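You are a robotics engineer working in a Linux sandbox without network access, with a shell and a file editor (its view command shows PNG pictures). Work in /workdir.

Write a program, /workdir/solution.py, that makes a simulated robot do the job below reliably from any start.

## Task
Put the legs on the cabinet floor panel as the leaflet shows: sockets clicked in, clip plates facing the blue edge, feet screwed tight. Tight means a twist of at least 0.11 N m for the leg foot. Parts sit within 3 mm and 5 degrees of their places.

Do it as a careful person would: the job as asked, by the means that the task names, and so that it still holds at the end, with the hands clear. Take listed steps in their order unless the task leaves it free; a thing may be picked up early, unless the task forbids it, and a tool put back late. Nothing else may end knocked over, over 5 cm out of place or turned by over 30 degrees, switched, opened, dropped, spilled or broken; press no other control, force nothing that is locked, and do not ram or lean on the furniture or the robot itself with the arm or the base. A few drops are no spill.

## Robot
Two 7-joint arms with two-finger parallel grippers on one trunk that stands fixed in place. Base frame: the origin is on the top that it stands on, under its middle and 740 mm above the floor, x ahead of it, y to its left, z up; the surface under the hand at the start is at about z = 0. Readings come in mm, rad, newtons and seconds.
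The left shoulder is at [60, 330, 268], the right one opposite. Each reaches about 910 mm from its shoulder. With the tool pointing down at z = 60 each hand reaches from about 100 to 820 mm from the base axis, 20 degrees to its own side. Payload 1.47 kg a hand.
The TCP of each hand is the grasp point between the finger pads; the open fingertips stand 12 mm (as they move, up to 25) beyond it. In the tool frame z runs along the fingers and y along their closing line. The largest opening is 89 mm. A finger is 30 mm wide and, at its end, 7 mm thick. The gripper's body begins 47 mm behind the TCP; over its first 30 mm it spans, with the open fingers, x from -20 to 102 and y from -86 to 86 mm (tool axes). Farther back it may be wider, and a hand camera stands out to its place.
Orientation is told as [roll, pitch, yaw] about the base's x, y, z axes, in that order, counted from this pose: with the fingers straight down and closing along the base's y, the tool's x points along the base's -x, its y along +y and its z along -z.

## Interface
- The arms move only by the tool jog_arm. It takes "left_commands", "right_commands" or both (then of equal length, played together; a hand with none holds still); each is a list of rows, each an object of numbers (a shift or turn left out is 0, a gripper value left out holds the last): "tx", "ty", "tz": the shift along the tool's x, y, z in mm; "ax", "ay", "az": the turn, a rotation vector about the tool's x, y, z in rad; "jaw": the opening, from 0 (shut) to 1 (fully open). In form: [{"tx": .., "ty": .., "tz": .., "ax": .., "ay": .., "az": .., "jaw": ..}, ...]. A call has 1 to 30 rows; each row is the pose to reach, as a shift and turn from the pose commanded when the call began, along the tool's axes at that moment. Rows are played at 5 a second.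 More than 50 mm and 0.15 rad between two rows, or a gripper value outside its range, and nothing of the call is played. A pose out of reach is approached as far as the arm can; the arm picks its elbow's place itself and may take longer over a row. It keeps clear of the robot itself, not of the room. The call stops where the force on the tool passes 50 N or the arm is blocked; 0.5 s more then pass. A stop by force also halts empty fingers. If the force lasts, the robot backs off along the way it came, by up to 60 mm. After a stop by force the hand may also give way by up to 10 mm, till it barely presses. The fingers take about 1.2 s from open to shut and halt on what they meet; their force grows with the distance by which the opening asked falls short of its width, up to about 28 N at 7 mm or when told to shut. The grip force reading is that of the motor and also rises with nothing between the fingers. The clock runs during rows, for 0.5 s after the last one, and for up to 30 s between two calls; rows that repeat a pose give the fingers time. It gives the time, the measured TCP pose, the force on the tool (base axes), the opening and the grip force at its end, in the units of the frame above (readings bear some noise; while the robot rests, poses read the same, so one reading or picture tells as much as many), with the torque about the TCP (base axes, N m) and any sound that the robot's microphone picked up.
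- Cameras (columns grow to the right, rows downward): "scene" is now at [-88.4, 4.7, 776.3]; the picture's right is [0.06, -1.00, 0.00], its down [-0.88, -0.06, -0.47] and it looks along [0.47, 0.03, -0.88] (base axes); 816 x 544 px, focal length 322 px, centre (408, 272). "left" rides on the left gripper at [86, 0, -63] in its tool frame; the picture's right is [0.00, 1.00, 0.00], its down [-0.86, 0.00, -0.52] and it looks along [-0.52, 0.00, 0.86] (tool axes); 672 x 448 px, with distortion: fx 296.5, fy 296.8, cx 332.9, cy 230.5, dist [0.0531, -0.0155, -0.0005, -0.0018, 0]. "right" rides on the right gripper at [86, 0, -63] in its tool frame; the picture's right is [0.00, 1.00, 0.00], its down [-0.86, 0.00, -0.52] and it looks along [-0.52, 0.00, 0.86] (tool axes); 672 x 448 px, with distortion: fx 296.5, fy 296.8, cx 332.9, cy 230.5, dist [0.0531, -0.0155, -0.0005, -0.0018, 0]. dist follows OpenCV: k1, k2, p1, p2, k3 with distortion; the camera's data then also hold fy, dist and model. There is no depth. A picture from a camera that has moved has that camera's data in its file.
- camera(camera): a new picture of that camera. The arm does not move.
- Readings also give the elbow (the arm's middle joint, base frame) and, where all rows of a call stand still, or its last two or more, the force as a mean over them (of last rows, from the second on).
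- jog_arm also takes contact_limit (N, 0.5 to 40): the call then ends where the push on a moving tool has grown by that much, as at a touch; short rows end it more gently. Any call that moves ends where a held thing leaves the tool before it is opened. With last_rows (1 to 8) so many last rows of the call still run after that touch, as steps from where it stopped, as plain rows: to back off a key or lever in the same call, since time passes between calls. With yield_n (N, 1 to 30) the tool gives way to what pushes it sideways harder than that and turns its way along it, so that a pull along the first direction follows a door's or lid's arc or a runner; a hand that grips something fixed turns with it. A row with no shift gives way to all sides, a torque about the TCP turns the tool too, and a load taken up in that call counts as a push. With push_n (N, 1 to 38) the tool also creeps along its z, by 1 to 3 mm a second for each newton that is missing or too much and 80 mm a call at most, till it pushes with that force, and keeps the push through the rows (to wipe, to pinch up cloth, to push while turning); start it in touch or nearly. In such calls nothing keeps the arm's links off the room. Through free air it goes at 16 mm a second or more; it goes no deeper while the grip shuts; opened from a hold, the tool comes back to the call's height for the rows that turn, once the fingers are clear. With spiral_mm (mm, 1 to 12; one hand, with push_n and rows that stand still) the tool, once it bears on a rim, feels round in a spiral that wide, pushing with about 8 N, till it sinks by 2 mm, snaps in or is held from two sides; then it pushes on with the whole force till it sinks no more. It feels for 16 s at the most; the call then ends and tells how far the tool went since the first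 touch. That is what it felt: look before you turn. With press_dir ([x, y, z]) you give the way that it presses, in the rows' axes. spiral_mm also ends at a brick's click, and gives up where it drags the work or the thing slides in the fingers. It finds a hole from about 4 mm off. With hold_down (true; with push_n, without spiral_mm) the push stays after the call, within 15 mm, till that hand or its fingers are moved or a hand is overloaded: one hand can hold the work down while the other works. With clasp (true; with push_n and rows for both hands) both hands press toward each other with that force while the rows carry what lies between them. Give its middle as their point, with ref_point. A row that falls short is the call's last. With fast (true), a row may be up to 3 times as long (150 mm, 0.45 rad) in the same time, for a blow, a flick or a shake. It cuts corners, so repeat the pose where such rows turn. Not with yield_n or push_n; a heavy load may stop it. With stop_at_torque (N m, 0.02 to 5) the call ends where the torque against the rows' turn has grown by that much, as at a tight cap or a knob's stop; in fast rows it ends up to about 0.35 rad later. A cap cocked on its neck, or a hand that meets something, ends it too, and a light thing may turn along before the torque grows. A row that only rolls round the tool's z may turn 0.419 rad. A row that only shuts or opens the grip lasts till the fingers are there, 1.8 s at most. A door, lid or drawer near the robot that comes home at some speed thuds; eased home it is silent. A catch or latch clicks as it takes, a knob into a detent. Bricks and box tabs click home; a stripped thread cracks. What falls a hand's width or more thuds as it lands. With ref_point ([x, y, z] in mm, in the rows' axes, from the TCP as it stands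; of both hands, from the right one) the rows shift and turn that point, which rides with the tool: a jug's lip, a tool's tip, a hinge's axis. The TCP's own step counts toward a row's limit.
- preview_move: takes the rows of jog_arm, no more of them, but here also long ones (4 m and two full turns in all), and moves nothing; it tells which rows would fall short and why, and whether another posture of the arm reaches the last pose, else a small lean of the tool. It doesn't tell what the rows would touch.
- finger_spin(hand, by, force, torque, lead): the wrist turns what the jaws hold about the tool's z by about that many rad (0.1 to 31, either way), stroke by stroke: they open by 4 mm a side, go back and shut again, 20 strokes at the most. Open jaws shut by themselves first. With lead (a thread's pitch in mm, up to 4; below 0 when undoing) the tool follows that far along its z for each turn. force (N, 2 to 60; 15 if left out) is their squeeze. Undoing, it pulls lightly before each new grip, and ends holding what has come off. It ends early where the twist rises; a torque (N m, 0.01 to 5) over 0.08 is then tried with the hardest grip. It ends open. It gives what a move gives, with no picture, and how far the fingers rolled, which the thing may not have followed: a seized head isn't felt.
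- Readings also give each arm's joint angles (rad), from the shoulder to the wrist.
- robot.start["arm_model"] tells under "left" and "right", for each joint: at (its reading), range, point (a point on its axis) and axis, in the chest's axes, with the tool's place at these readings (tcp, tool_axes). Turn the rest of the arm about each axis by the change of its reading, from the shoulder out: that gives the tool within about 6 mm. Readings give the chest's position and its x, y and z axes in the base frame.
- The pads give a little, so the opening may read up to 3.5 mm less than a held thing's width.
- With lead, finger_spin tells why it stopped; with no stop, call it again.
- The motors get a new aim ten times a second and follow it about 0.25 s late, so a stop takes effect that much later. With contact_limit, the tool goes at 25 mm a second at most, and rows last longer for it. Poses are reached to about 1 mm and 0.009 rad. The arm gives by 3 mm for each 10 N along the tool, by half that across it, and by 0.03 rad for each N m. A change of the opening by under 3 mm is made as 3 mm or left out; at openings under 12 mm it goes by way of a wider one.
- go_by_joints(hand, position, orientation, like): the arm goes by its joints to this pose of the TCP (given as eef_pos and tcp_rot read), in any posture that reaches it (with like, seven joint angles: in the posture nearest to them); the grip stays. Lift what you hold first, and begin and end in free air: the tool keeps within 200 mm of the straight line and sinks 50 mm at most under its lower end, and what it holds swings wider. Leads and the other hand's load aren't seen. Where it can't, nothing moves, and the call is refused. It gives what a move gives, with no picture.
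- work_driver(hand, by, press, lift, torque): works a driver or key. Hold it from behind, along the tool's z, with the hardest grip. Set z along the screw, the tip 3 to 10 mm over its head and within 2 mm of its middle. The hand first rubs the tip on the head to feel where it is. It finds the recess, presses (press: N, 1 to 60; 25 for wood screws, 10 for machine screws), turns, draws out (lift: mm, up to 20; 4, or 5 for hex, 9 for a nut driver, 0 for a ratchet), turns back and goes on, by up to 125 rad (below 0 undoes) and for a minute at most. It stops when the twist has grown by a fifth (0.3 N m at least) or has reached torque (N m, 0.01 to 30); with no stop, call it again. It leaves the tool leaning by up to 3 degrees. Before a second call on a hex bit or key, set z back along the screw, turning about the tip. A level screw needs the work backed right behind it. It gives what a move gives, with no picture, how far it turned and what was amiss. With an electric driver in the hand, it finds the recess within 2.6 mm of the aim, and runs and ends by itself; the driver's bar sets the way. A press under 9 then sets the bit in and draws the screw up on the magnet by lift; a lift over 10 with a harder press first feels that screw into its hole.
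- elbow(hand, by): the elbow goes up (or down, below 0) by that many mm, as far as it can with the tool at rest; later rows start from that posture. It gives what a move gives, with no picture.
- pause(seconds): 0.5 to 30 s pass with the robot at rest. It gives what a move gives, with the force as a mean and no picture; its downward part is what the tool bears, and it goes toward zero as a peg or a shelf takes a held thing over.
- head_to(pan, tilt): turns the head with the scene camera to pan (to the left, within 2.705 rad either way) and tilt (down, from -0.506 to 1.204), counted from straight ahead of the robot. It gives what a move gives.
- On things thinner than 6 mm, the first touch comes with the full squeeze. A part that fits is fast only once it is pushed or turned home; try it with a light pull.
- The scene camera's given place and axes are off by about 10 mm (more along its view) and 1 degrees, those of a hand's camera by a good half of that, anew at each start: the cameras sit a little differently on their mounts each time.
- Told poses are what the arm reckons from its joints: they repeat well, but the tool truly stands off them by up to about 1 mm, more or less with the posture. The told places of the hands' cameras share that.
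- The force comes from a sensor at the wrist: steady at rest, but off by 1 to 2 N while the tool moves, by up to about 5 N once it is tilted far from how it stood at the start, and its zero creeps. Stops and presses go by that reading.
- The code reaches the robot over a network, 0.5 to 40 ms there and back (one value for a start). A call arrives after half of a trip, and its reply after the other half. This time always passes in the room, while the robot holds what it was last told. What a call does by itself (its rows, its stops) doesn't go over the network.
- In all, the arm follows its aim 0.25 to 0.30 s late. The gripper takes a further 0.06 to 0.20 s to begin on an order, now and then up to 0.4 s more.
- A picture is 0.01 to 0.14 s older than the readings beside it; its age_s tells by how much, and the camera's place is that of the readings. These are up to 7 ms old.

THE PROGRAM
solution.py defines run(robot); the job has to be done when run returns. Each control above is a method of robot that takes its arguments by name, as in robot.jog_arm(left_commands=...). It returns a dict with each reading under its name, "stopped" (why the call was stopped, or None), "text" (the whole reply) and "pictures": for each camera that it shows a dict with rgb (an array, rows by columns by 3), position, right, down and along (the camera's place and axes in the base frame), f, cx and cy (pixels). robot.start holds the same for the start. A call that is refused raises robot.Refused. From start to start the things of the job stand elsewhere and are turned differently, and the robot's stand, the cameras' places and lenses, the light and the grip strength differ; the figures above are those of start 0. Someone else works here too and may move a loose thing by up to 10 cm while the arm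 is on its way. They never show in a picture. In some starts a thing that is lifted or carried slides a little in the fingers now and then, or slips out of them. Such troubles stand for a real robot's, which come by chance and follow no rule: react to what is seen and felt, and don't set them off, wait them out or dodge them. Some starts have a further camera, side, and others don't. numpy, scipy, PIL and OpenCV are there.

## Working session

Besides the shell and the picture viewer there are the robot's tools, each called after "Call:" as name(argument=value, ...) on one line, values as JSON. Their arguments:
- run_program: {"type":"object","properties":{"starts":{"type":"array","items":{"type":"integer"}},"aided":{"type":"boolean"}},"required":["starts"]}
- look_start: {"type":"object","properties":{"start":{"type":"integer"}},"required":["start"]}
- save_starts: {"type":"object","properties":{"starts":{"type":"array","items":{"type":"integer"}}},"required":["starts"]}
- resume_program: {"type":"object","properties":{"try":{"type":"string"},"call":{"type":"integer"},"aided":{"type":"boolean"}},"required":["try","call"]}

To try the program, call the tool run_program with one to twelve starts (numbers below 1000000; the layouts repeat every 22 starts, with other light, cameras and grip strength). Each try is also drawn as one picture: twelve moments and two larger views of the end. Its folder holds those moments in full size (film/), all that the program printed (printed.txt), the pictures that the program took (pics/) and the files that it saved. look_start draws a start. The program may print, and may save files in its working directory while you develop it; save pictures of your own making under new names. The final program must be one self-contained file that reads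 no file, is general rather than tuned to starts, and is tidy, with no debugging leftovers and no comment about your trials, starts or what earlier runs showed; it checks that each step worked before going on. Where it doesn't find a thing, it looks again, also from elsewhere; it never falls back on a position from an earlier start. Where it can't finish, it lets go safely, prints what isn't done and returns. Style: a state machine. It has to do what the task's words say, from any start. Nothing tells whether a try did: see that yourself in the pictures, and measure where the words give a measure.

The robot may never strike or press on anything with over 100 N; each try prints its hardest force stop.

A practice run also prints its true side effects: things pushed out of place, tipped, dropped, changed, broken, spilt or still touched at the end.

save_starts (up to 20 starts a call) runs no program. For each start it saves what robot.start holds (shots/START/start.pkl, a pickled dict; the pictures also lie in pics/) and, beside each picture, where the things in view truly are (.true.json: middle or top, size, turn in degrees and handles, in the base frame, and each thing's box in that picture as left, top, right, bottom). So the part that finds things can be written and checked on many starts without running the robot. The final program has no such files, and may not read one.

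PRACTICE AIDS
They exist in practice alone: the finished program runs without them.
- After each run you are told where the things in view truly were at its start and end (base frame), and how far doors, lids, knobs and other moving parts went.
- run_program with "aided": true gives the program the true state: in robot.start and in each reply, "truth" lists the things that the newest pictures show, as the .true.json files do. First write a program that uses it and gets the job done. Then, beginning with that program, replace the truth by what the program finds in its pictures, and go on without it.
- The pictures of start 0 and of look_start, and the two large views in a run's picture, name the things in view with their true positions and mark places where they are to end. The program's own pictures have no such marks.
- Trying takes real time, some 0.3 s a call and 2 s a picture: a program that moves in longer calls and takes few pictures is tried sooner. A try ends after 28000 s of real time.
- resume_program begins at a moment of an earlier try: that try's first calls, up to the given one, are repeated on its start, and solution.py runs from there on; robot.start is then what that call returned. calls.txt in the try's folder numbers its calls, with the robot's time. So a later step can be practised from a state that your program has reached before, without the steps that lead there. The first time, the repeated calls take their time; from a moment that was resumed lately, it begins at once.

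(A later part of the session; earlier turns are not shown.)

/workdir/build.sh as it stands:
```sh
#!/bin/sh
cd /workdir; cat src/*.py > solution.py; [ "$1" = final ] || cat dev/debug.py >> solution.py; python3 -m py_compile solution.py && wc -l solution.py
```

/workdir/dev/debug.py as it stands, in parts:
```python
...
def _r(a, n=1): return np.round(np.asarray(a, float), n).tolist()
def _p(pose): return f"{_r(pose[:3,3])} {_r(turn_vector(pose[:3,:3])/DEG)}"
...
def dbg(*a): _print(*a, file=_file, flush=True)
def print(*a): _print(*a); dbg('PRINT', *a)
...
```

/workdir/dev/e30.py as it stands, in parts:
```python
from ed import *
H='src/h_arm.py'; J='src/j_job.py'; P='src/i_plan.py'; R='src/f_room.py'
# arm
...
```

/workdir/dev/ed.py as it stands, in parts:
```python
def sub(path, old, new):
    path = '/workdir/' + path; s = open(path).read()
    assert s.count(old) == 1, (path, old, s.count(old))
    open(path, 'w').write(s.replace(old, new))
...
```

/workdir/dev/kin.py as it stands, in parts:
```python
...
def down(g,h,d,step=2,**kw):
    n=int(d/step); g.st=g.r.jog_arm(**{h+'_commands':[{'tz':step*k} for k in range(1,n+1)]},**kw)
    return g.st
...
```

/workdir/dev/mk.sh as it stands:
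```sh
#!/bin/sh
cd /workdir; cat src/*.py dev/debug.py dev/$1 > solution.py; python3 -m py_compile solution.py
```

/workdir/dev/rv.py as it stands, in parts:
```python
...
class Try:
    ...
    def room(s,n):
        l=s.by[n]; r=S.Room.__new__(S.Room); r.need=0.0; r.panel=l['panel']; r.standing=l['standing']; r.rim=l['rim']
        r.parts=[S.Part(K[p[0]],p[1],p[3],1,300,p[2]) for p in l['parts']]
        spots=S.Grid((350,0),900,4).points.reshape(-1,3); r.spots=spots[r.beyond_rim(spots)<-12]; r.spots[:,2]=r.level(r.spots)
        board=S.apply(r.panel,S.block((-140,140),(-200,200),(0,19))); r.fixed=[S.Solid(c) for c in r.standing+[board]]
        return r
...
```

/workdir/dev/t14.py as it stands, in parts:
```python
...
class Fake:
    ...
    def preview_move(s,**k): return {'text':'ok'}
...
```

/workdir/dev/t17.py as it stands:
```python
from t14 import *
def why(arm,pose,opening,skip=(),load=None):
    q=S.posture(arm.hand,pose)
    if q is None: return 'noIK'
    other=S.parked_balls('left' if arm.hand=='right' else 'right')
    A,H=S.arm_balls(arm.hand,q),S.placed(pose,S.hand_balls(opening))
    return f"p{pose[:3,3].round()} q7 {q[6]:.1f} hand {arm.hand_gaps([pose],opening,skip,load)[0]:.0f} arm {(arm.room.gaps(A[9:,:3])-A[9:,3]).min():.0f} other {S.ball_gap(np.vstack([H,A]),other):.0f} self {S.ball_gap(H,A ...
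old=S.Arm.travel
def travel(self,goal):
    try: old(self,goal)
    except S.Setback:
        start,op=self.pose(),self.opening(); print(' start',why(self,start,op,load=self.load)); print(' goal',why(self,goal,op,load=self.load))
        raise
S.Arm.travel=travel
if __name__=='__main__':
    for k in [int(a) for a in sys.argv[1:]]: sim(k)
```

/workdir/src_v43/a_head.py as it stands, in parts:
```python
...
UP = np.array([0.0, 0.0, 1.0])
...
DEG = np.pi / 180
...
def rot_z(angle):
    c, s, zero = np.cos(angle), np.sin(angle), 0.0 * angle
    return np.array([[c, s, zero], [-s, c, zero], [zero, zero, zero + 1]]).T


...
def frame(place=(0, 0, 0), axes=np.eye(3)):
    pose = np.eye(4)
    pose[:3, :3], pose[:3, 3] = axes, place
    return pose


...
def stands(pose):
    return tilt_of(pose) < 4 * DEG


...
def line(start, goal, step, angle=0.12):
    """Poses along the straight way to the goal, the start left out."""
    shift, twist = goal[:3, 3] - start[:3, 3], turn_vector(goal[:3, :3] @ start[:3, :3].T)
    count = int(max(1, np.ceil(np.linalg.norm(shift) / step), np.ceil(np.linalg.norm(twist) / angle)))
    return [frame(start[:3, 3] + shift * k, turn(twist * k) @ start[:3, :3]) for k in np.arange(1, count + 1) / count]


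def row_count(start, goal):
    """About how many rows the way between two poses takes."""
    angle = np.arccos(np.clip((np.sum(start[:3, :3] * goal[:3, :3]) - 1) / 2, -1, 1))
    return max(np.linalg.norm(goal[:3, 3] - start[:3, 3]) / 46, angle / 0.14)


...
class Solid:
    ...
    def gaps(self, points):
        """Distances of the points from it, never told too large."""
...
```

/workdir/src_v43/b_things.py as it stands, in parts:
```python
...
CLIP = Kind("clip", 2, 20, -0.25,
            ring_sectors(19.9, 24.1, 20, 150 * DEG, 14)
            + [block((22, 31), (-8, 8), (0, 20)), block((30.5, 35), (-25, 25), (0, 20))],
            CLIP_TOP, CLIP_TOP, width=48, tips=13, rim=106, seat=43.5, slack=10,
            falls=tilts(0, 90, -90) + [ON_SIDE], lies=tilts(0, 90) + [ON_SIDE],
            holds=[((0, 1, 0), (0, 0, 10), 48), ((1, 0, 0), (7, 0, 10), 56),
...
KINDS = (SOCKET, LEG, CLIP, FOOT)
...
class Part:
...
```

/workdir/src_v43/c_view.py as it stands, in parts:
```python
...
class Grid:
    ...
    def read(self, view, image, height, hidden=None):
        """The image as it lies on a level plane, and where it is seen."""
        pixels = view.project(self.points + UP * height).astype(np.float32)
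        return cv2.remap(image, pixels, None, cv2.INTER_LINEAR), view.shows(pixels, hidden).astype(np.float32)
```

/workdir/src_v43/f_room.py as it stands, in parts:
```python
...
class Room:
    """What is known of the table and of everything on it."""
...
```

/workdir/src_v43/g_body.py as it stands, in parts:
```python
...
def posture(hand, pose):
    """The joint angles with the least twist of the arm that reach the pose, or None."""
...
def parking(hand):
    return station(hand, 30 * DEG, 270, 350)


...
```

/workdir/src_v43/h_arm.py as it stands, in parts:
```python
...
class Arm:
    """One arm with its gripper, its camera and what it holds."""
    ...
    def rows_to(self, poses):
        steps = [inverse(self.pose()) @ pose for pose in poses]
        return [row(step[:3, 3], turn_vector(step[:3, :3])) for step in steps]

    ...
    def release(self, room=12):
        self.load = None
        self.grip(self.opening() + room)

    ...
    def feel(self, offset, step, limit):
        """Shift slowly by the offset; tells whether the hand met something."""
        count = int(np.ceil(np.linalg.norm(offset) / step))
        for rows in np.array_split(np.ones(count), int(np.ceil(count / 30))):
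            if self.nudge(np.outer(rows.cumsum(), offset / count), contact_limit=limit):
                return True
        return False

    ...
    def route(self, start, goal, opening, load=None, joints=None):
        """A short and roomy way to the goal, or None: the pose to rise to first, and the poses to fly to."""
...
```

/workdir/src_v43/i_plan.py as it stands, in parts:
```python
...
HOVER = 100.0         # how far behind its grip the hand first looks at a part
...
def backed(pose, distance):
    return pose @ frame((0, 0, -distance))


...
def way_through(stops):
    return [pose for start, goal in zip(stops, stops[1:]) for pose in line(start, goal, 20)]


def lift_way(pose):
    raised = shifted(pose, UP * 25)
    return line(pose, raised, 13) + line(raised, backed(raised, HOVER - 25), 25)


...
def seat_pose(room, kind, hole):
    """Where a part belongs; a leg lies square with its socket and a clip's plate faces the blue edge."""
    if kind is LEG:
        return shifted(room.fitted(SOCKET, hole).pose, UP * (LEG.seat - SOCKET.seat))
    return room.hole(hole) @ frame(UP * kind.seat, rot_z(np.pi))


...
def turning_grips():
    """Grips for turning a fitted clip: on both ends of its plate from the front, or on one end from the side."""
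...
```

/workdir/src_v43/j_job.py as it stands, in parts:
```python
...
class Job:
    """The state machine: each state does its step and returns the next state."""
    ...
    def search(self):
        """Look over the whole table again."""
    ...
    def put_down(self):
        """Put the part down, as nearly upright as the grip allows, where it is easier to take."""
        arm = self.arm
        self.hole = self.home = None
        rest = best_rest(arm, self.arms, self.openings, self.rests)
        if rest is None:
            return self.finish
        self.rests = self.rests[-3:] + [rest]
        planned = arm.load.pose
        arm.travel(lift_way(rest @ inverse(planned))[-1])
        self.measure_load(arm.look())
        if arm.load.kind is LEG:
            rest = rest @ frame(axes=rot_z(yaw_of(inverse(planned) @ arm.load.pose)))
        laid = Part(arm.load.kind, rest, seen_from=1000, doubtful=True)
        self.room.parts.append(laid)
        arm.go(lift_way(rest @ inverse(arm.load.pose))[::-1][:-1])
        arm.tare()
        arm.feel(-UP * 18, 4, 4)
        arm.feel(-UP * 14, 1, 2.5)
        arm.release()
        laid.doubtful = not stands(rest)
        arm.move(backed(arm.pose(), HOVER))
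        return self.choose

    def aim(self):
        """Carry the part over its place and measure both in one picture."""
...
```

View /workdir/view/a.png

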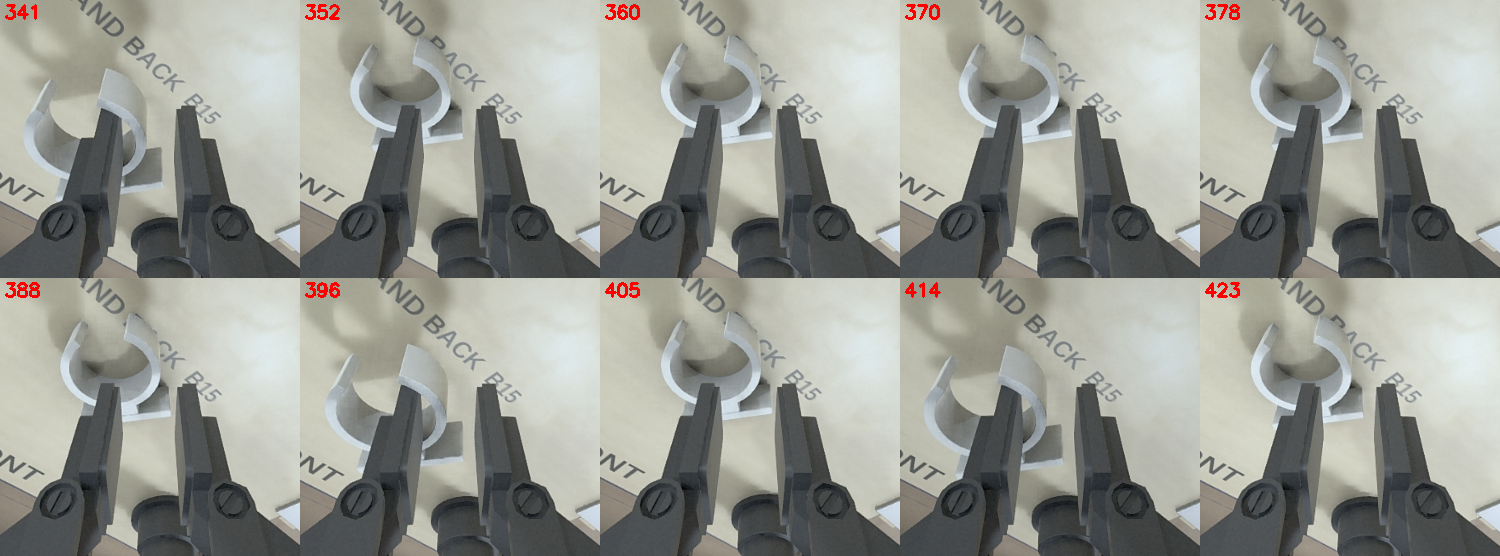

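```bash
cd /workdir/dev && python3 - <<'E'
from ed import *
sub('src/j_job.py','''        arm.release()
        laid.doubtful = not stands(rest)
''','''        arm.release()
        if laid.kind is CLIP and stands(rest) and arm.width < 30:
            # A finger inside the ring may have wedged itself; it comes free as it slides down.
            arm.feel(-UP * 8, 1, 12)
        laid.doubtful = not stands(rest)
''')
E
cd /workdir && ./build.sh final && python3 - <<'E'
import glob,re
for d in sorted(glob.glob('runs/04[0-3]*')+glob.glob('runs/03[7-9]*'),key=lambda d:(int(d.split('start')[1])%22,d)):
    try: L=open(d+'/debug.txt').read().splitlines()
    except: continue
    out=[];last=None
    for l in L:
        if l.startswith('== pick') and 'clip' in l and 'hole None' not in l: last=re.search(r'(left|right) .*hole (\d) lean (-?\d+)',l).groups(); out.append(f'| {last[0][0]}{last[1]}/{last[2]}')
        if l.startswith('== review'): out.append('R')
        if 'fitted clip' in l: out.append(l.split(',')[-1].strip(' ]'))
        if l.startswith('== trim'): out.append('T')
        if 'fall short' in l and out: out.append('FS')
    if any('/30' in o for o in out): print(int(d.split('start')[1])%22,d[5:],' '.join(out))
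E
sed -n 478,537p runs/043_start275/debug.txt | cut -c1-170
```

```text
2281 solution.py
5 037_start137 | r0/30 | l1/0 | r0/30 -0.1 | r1/0 0.3 R -0.1 R 0.3
5 039_start181 | l1/0 1.8 | r0/30 29.6 -6.4 15.1 | r0/30 -2.7 T 0.6
5 040_start203 | l1/0 1.1 | r0/30 | r0/30 0.6 R 10.0 T
5 041_start225 | l1/0 1.2 | r0/30 | r0/30 -1.0
5 042_start247 | r0/30 1.0 | l1/0 -8.5 T 0.4 R 0.9 T -6.8 -7.3 T 6.5 0.1
5 043_start269 | l1/0 0.2 | r0/30 | r0/30 0.5 R 33.6 T -0.4 R -0.5
11 037_start143 | l1/0 | r1/0 -2.5 T -0.8 | l0/30 | l0/30 -0.4 R -0.0 R -2.4
11 039_start187 | l1/0 -2.8 T -0.4 | l0/30 | l0/30 | l0/30 | l0/30 | l0/30 | l0/30 | l0/30 | l0/30 | l0/30 | l0/30 | l0/30 | l0/30 | l0/30 | l0/30 | l0/30 | l0/30 | l0/30
11 040_start209 | l1/0 1.3 | l0/30 | l0/30 -2.1 T | l0/30 -1.2 R -0.4 R 1.1
11 041_start231 | l1/0 1.4 | l0/30 | l0/30 | l0/30 0.4
11 042_start253 | l1/0 2.5 T -0.4 | l0/30 0.1 R 0.5 T FS 0.4 R -0.5 T -4.4 -5.7 T 1.4 -1.1
11 043_start275 | l1/0 -3.2 T -1.0 | l0/30 -2.7 T FS -3.1 T FS -2.6 R -2.6 R -0.1
14 037_start146 | r1/0 -4.3 T 0.4 | l0/30 1.3 R 0.3 R -0.5
14 040_start212 | l0/30 1.0 | l1/0 -3.0 T -0.1 R 0.5 R -0.2
14 043_start278 | l0/30 | l0/30 -3.5 T 0.3 | l1/0 6.1 T -2.0 R 1.3 R -1.0
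16 037_start148 | r1/0 1.7 | r0/30 | r0/30 0.1 R 0.9 R 1.3
16 040_start214 | r1/0 1.2 | r0/30 | r0/30 1.6 R 0.7 R 0.8
16 042_start258 | r1/0 -1.8 | r0/30 | r0/30 -1.4 R -1.5 T -12.9 T -0.9 1.0 R -0.0 T 7.9 8.3 T 0.3 0.3
16 043_start280 | r1/0 4.4 T -0.2 | r0/30 | r0/30 -0.3 R 0.1 R -0.3
18 037_start150 | l0/30 0.3 | l1/0 -1.1 R 0.0 R -1.5
18 040_start216 | r1/0 0.2 | l0/30 | l0/30 | l0/30 0.8 R 0.6 R 0.0
18 041_start238 | l0/30 -1.3 | l1/0 -0.4
18 042_start260 | l0/30 -2.3 T 0.1 -1.0 | l1/0 0.3
18 043_start282 | l0/30 -3.4 T -1.4 | l1/0 7.4 T -1.4 R -0.9 R -0.7
== choose cpu85
  loose [('f', 72.0, 432.0, 1.0), ('f', 143.0, -67.0, 0.8), ('f', 411.0, -184.0, 1.0), ('f', 53.0, 228.0, 0.9), ('c', 198.0, 468.0, 0.8)]
== pick cpu86 left clip [198.4, 467.8, -0.4] hole None lean 20 room 17 op 62
   341 t596 l jog1  [171.0 486.3 144.5] [-0.2 -15.4 -40.5] F[-0.2 -0.2 -0.4] T[-0.02 0.01 -0.01] op61.6  
   342 t599 l go_  [240.6 470.4 128.1] [-0.1 -20.0 -176.8] F[-0.1 0.1 -0.1] T[-0.07 -0.04 0.04] op61.6  
   343 look
   344 t603 l jog3 cont8 [214.9 468.1 59.2] [-0.1 -20.0 -176.1] F[-0.1 -0.1 -0.1] T[-0.05 -0.02 0.04] op61.6  
   345 look
   346 t604 l jog1  [214.8 469.0 58.1] [-0.1 -19.9 -176.1] F[-0.1 -0.2 0.1] T[-0.03 -0.04 0.03] op61.6  
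   347 t606 l jog7 cont6 [205.4 467.6 35.2] [0.0 -20.0 -176.1] F[0.1 0.1 -0.2] T[-0.01 0.02 0.01] op61.6  
   348 t608 l jog1  [206.4 468.0 35.3] [0.2 -19.9 -176.2] F[0.1 0.1 0.0] T[0.00 0.03 0.00] op47.9  
   349 t609 l jog5  [231.5 470.0 131.2] [0.2 -19.9 -176.2] F[0.4 -0.1 0.1] T[0.02 0.03 -0.01] op47.9  
   350 look
  load clip s0.77 in tool [3.8, -0.38, 36.33] ax[-19.7, 0.2] yaw-0.1 moved [-0.1, 0.4, -0.2] [0.0, -0.2, 0.2]
== put_down cpu87
   351 t615 l jog7  [261.8 384.6 261.2] [0.2 -19.9 -176.1] F[0.2 0.0 -0.4] T[-0.01 0.03 -0.01] op47.9  
   352 t617 l go_  [293.1 178.5 149.5] [0.3 -20.1 -165.4] F[0.0 0.1 -0.4] T[0.00 0.01 -0.01] op47.9  
   353 look
  load clip s0.83 in tool [4.22, -0.08, 36.48] ax[-19.8, 0.2] yaw-0.3 moved [0.3, -0.3, -0.3] [-0.0, -0.1, 0.2]
   354 t621 l jog5 cont8 [267.6 172.2 80.1] [0.2 -20.1 -165.4] F[0.2 0.2 -0.3] T[-0.03 0.03 0.00] op47.9  
   355 t623 l jog5 cont4 [267.8 172.2 62.6] [0.3 -20.1 -165.4] F[-0.1 -0.2 0.1] T[0.03 -0.03 -0.01] op47.9  
   356 t625 l jog14 cont2.5 [268.0 172.3 54.3] [0.2 -20.1 -165.4] F[-0.3 -0.1 0.6] T[0.03 -0.04 0.00] op47.9 stopped in row 10 (left hand): the force on the tool changed 
   357 t626 l jog1  [268.0 172.3 54.2] [0.2 -20.1 -165.4] F[-0.2 -0.2 0.4] T[0.05 -0.05 -0.01] op60.0  
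   358 t628 l jog4  [301.6 181.1 148.9] [0.3 -20.1 -165.3] F[-0.2 -0.1 0.0] T[0.02 -0.02 -0.01] op60.0  
== choose cpu91
  loose [('f', 72.0, 432.0, 1.0), ('f', 143.0, -67.0, 0.8), ('f', 411.0, -184.0, 1.0), ('f', 53.0, 228.0, 0.9), ('c', 260.0, 170.0, 1.0)]
== pick cpu92 left clip [259.6, 169.7, 19.0] hole 0 lean 30 room 16 op 62
   359 t630 l jog1  [301.5 181.0 148.5] [0.2 -20.1 -165.4] F[0.0 -0.1 0.1] T[0.02 0.00 -0.01] op62.7  
   360 t633 l go_  [206.8 138.0 163.5] [0.1 -29.9 31.0] F[-0.5 -0.3 -0.4] T[0.03 -0.02 -0.03] op62.7  
   361 t634 l jog2 cont8 [206.7 138.2 138.6] [0.1 -30.0 31.0] F[-0.6 -0.2 0.2] T[-0.01 0.01 -0.04] op62.7  
   362 look
   363 t638 l jog4 cont8 [239.3 157.4 73.6] [0.1 -30.0 30.9] F[-0.7 -0.3 0.0] T[0.02 -0.01 -0.03] op62.7  
   364 look
   365 t639 l jog1  [240.3 158.1 73.4] [-0.4 -29.8 30.7] F[-0.7 -0.4 -0.1] T[0.03 -0.03 -0.03] op62.7  
   366 t641 l jog7 cont6 [251.4 164.8 51.5] [-0.4 -29.8 30.7] F[0.1 0.1 0.0] T[-0.02 0.02 0.00] op62.7  
   367 t643 l jog1  [251.5 164.5 51.7] [-0.5 -29.8 30.8] F[0.0 0.2 0.2] T[-0.03 0.01 -0.01] op46.4  
   368 t645 l jog5  [218.5 146.1 141.7] [-0.4 -29.8 30.7] F[0.2 0.1 -0.1] T[-0.02 0.04 0.00] op46.4  
   369 look
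  load clip s0.38 in tool [7.02, 0.35, 34.08] ax[-28.6, -0.4] yaw-163.6 moved [-0.1, 0.3, -0.4] [-0.0, 0.2, 1.6]
== aim cpu93
   370 t646 l jog1  [218.0 146.1 166.7] [-0.4 -29.8 30.7] F[0.1 0.1 -0.1] T[-0.01 0.03 0.00] op46.4  
   371 t649 l go_  [235.9 238.8 254.1] [-0.5 -30.0 -165.5] F[0.9 0.3 -0.3] T[-0.01 0.05 0.02] op46.4  
   372 t653 l jog4 cont8 [185.1 311.9 213.8] [-0.5 -29.9 -165.7] F[0.7 0.2 0.1] T[0.01 0.01 0.02] op46.4  
   373 look
  load clip s0.49 in tool [6.42, -0.05, 33.76] ax[-28.6, -0.4] yaw-167.4 moved [0.5, -0.3, 0.6] [-0.0, 0.0, 3.3]
  panel [0.28, 0.21, -0.01] 0.0
== insert cpu94
   374 t656 l jog2 cont8 [186.4 312.2 170.7] [-0.6 -30.1 -168.6] F[0.6 0.2 0.1] T[0.01 -0.01 0.02] op46.4  
   375 t658 l jog10 cont3 [186.8 312.1 142.4] [-0.6 -30.2 -168.6] F[0.7 0.3 0.1] T[0.00 0.00 0.03] op46.4  
   376 t660 l jog2  [185.9 312.0 142.3] [-0.6 -30.1 -168.6] F[0.6 0.1 0.2] T[0.02 -0.02 0.03] op46.4  
   377 t665 l jog27 cont2.5 [185.5 312.3 115.9] [-0.6 -30.2 -168.6] F[0.1 -0.2 -0.2] T[0.02 0.03 -0.03] op46.4  
   378 t671 l jog27 cont2.5 [186.0 312.4 88.8] [-0.6 -30.2 -168.6] F[0.0 0.1 -0.1] T[-0.02 0.01 0.00] op46.4  
== let_go cpu94
   379 t672 l jog1  [185.9 312.4 88.7] [-0.6 -30.2 -168.6] F[0.0 0.0 0.0] T[0.00 0.01 -0.02] op56.2  
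   380 t674 l jog4  [185.6 312.8 179.5] [-0.6 -30.0 -168.6] F[0.0 -0.2 -0.3] T[0.02 0.04 -0.03] op56.6  
== check cpu94
   381 look
  panel [0.34, 0.11, -0.01] -0.0
  fitted clip 0 s0.75 off [-0.3, -0.1, -0.7] [-0.0, 0.0, -2.7]
== trim cpu95
```

```bash
cd /workdir && awk '$2>674 && $2<699' runs/043_start275/calls.txt | tr '\n' ';' && cat > dev/x48.py <<'E'

# why does the side pinch fall short?
def _run(robot):
    arm = Arm(robot, 'left', dict(robot.start))
    clip = frame((175, 310, 43.5), rot_z(np.pi - 2.7 * DEG))
    here = arm.pose()
    grip = min(turning_grips(), key=lambda g: row_count(backed(clip @ g.pose, HOVER), here))
    pose = clip @ grip.pose
    dbg('PRINT', _p(pose), row_count(backed(pose, HOVER), here), _r(posture('left', pose), 2), _r(arm.read('joint angles'), 2))
    for name, poses in (('pose', [pose]), ('line', line(here, pose, 20)), ('lift', [pose] + lift_way(pose))):
        dbg('PRINT', name, robot.preview_move(left_commands=arm.rows_to(poses))['text'][:700])
    for g in turning_grips()[10:]:
        p = clip @ g.pose
        if row_count(backed(p, HOVER), here) < 3:
            dbg('PRINT', round(g.lean / DEG), _r(p[:3, 3]), robot.preview_move(left_commands=arm.rows_to([backed(p, HOVER), p]))['text'][:300])
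E
dev/mk.sh x48.py
```

```text
397 677.7 s jog_arm;398 678.7 s jog_arm;399 680.9 s go_by_joints;400 682.4 s jog_arm;401 682.4 s preview_move;402 683.5 s jog_arm;403 683.6 s preview_move;404 685.3 s jog_arm;405 687.3 s jog_arm;406 687.3 s camera;407 691.0 s jog_arm;408 695.5 s go_by_joints;409 695.5 s preview_move;410 696.6 s jog_arm;411 696.6 s preview_move;412 698.4 s jog_arm;
```

Call:
resume_program(try="043_start275", call=400)

```text
start 275: the program ran to its end; ended at 682 s after 8 calls; force stops 0; side effects: none; picture: runs/047_start275/film.png
truly, at the start (base frame, mm): cabinet leg middle [383.0, 615.0, 52.0], turned 101.0 degrees; toe kick clip middle [165.0, 398.0, 10.0], turned 128.0 degrees; cabinet leg middle [324.0, -237.0, 52.0], turned -45.0 degrees; toe kick clip middle [55.0, -132.0, 10.0], turned 94.0 degrees; cabinet leg middle [182.0, 552.0, 52.0], turned 80.0 degrees; cabinet leg middle [53.0, -204.0, 52.0], turned -85.0 degrees; leg socket middle [292.0, 568.0, 18.0], turned -23.0 degrees; leg foot middle [53.0, 228.0, 19.0], turned -119.0 degrees; leg socket middle [231.0, -320.0, 18.0], turned -106.0 degrees; leg foot middle [144.0, -68.0, 19.0], turned -55.0 degrees; leg socket middle [540.0, 462.0, 18.0], turned -110.0 degrees; leg foot middle [72.0, 432.0, 19.0], turned 33.0 degrees; leg socket middle [240.0, -168.0, 18.0], turned -82.0 degrees; leg foot middle [411.0, -185.0, 19.0], turned -70.0 degrees; leaflet middle [525.0, 131.0, 133.0], turned -93.0 degrees
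truly, at the end (base frame, mm): cabinet leg middle [345.0, 30.0, 78.0], turned 159.0 degrees; toe kick clip middle [169.0, 310.0, 53.0], turned -93.0 degrees; cabinet leg middle [175.0, 30.0, 78.0], turned 8.0 degrees; toe kick clip middle [169.0, 29.0, 53.0], turned -91.0 degrees; cabinet leg middle [345.0, 310.0, 78.0], turned -113.0 degrees; cabinet leg middle [175.0, 310.0, 78.0], turned -105.0 degrees; leg socket middle [345.0, 310.0, 26.0], turned 157.0 degrees; leg foot middle [53.0, 228.0, 19.0], turned -119.0 degrees; leg socket middle [175.0, 310.0, 26.0], turned -105.0 degrees; leg foot middle [144.0, -68.0, 19.0], turned -55.0 degrees; leg socket middle [345.0, 30.0, 26.0], turned -111.0 degrees; leg foot middle [72.0, 432.0, 19.0], turned 33.0 degrees; leg socket middle [175.0, 30.0, 26.0], turned -82.0 degrees; leg foot middle [411.0, -185.0, 19.0], turned -70.0 degrees; leaflet middle [525.0, 131.0, 133.0], turned -93.0 degrees
```

```bash
cd /workdir && ./build.sh final; cat $(ls -d runs/047*)/debug.txt
```

```text
2281 solution.py
PRINT [140.2, 267.3, 67.7] [-101.3, 106.2, 36.9] 0.0295119015397268 [1.16, -0.41, 0.07, 3.01, -0.24, 1.21, -0.24] [1.25, -0.42, 0.08, 2.74, -0.17, 1.49, -0.24]
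PRINT pose left hand would fall short: row 1 (row 1: the arm would meet the robot's body; short by 17.0 mm and 0.0 rad; no clear posture reaches the last pose from here)
PRINT line left hand would fall short: row 5 (row 5: the arm would meet the robot's body; short by 16.0 mm and 0.0 rad; no clear posture reaches the last pose from here)
PRINT lift left hand would fall short: row 1, 2, 3 (row 1: the arm would meet the robot's body; short by 17.0 mm and 0.0 rad; another posture of the arm reaches the last pose)
PRINT 40 [140.2, 267.3, 67.7] left hand would fall short: row 2 (row 2: the arm would meet the robot's body; short by 17.0 mm and 0.0 rad; no clear posture reaches the last pose from here)
PRINT 35 [140.3, 268.2, 70.0] left hand would fall short: row 2 (row 2: the arm would meet the robot's body; short by 18.0 mm and 0.0 rad; no clear posture reaches the last pose from here)
PRINT 45 [140.2, 266.6, 65.3] left hand would fall short: row 2 (row 2: the arm would meet the robot's body; short by 15.0 mm and 0.0 rad; no clear posture reaches the last pose from here)
PRINT 30 [140.3, 269.3, 72.3] left hand would fall short: row 2 (row 2: the arm would meet the robot's body; short by 22.0 mm and 0.0 rad; no clear posture reaches the last pose from here)
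PRINT 50 [140.2, 266.1, 62.8] left hand would fall short: row 2 (row 2: the arm would meet the robot's body; short by 14.0 mm and 0.0 rad; no clear posture reaches the last pose from here)
```

```bash
cd /workdir/dev && cat > t117.py <<'E'
from t17 import *
k=int(sys.argv[1]); P,lf,tb,T=W[k]; room=S.Room(P,lf,tb)
for kind in S.KINDS[:int(sys.argv[2])]:
    for h in range(kind.count): room.parts.append(S.Part(kind,S.seat_pose(room,kind,h),hole=h,done=True))
J=S.Job(Fake()); J.room=room
for a in J.arms: a.room=room
seat=S.seat_pose(room,S.CLIP,0); clip=seat@S.frame(axes=S.rot_z(-4*S.DEG)); clips=[p for p in room.parts if p.kind is S.CLIP]
for i,g in enumerate(S.turning_grips()):
    for a in J.arms:
        p=clip@g.pose; q=S.posture(a.hand,p)
        if q is None: continue
        stops=[S.backed(p,100),p,seat@g.pose,S.backed(seat@g.pose,100)]
        gap=a.gaps(S.way_through(stops),g.opening,clips).min()
        if gap>-25: print(i,a.hand,round(g.lean/S.DEG),why(a,p,g.opening,clips),'q4 %.2f'%q[3],'way %.0f'%gap,bool(a.route(S.parking(a.hand),stops[0],g.opening)))
E
python3 t117.py 11 4
```

```text
10 left 40 p[139. 267.  68.] q7 -0.2 hand 9 arm 51 other 283 self 3 q4 3.02 way -11 True
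11 left 40 p[139. 267.  68.] q7 2.9 hand 9 arm 52 other 283 self -0 q4 3.02 way -14 True
14 left 35 p[139. 268.  70.] q7 -0.3 hand 9 arm 37 other 300 self 3 q4 3.08 way -11 True
14 right 35 p[139. 268.  70.] q7 2.9 hand 9 arm 30 other 3 self 275 q4 2.21 way -17 True
15 left 35 p[139. 268.  70.] q7 2.8 hand 9 arm 37 other 300 self -4 q4 3.08 way -18 True
18 left 45 p[139. 267.  65.] q7 -0.2 hand 8 arm 68 other 269 self 3 q4 2.96 way -11 True
19 left 45 p[139. 267.  65.] q7 2.9 hand 9 arm 69 other 269 self 3 q4 2.96 way -11 True
22 left 30 p[139. 269.  72.] q7 -0.4 hand 9 arm 26 other 318 self 2 q4 3.14 way -12 True
23 left 30 p[139. 269.  72.] q7 2.8 hand 9 arm 26 other 318 self -7 q4 3.14 way -21 True
26 left 50 p[139. 266.  63.] q7 -0.1 hand -5 arm 85 other 257 self 3 q4 2.90 way -11 True
27 left 50 p[139. 266.  63.] q7 2.9 hand 9 arm 84 other 257 self 3 q4 2.90 way -11 True
```

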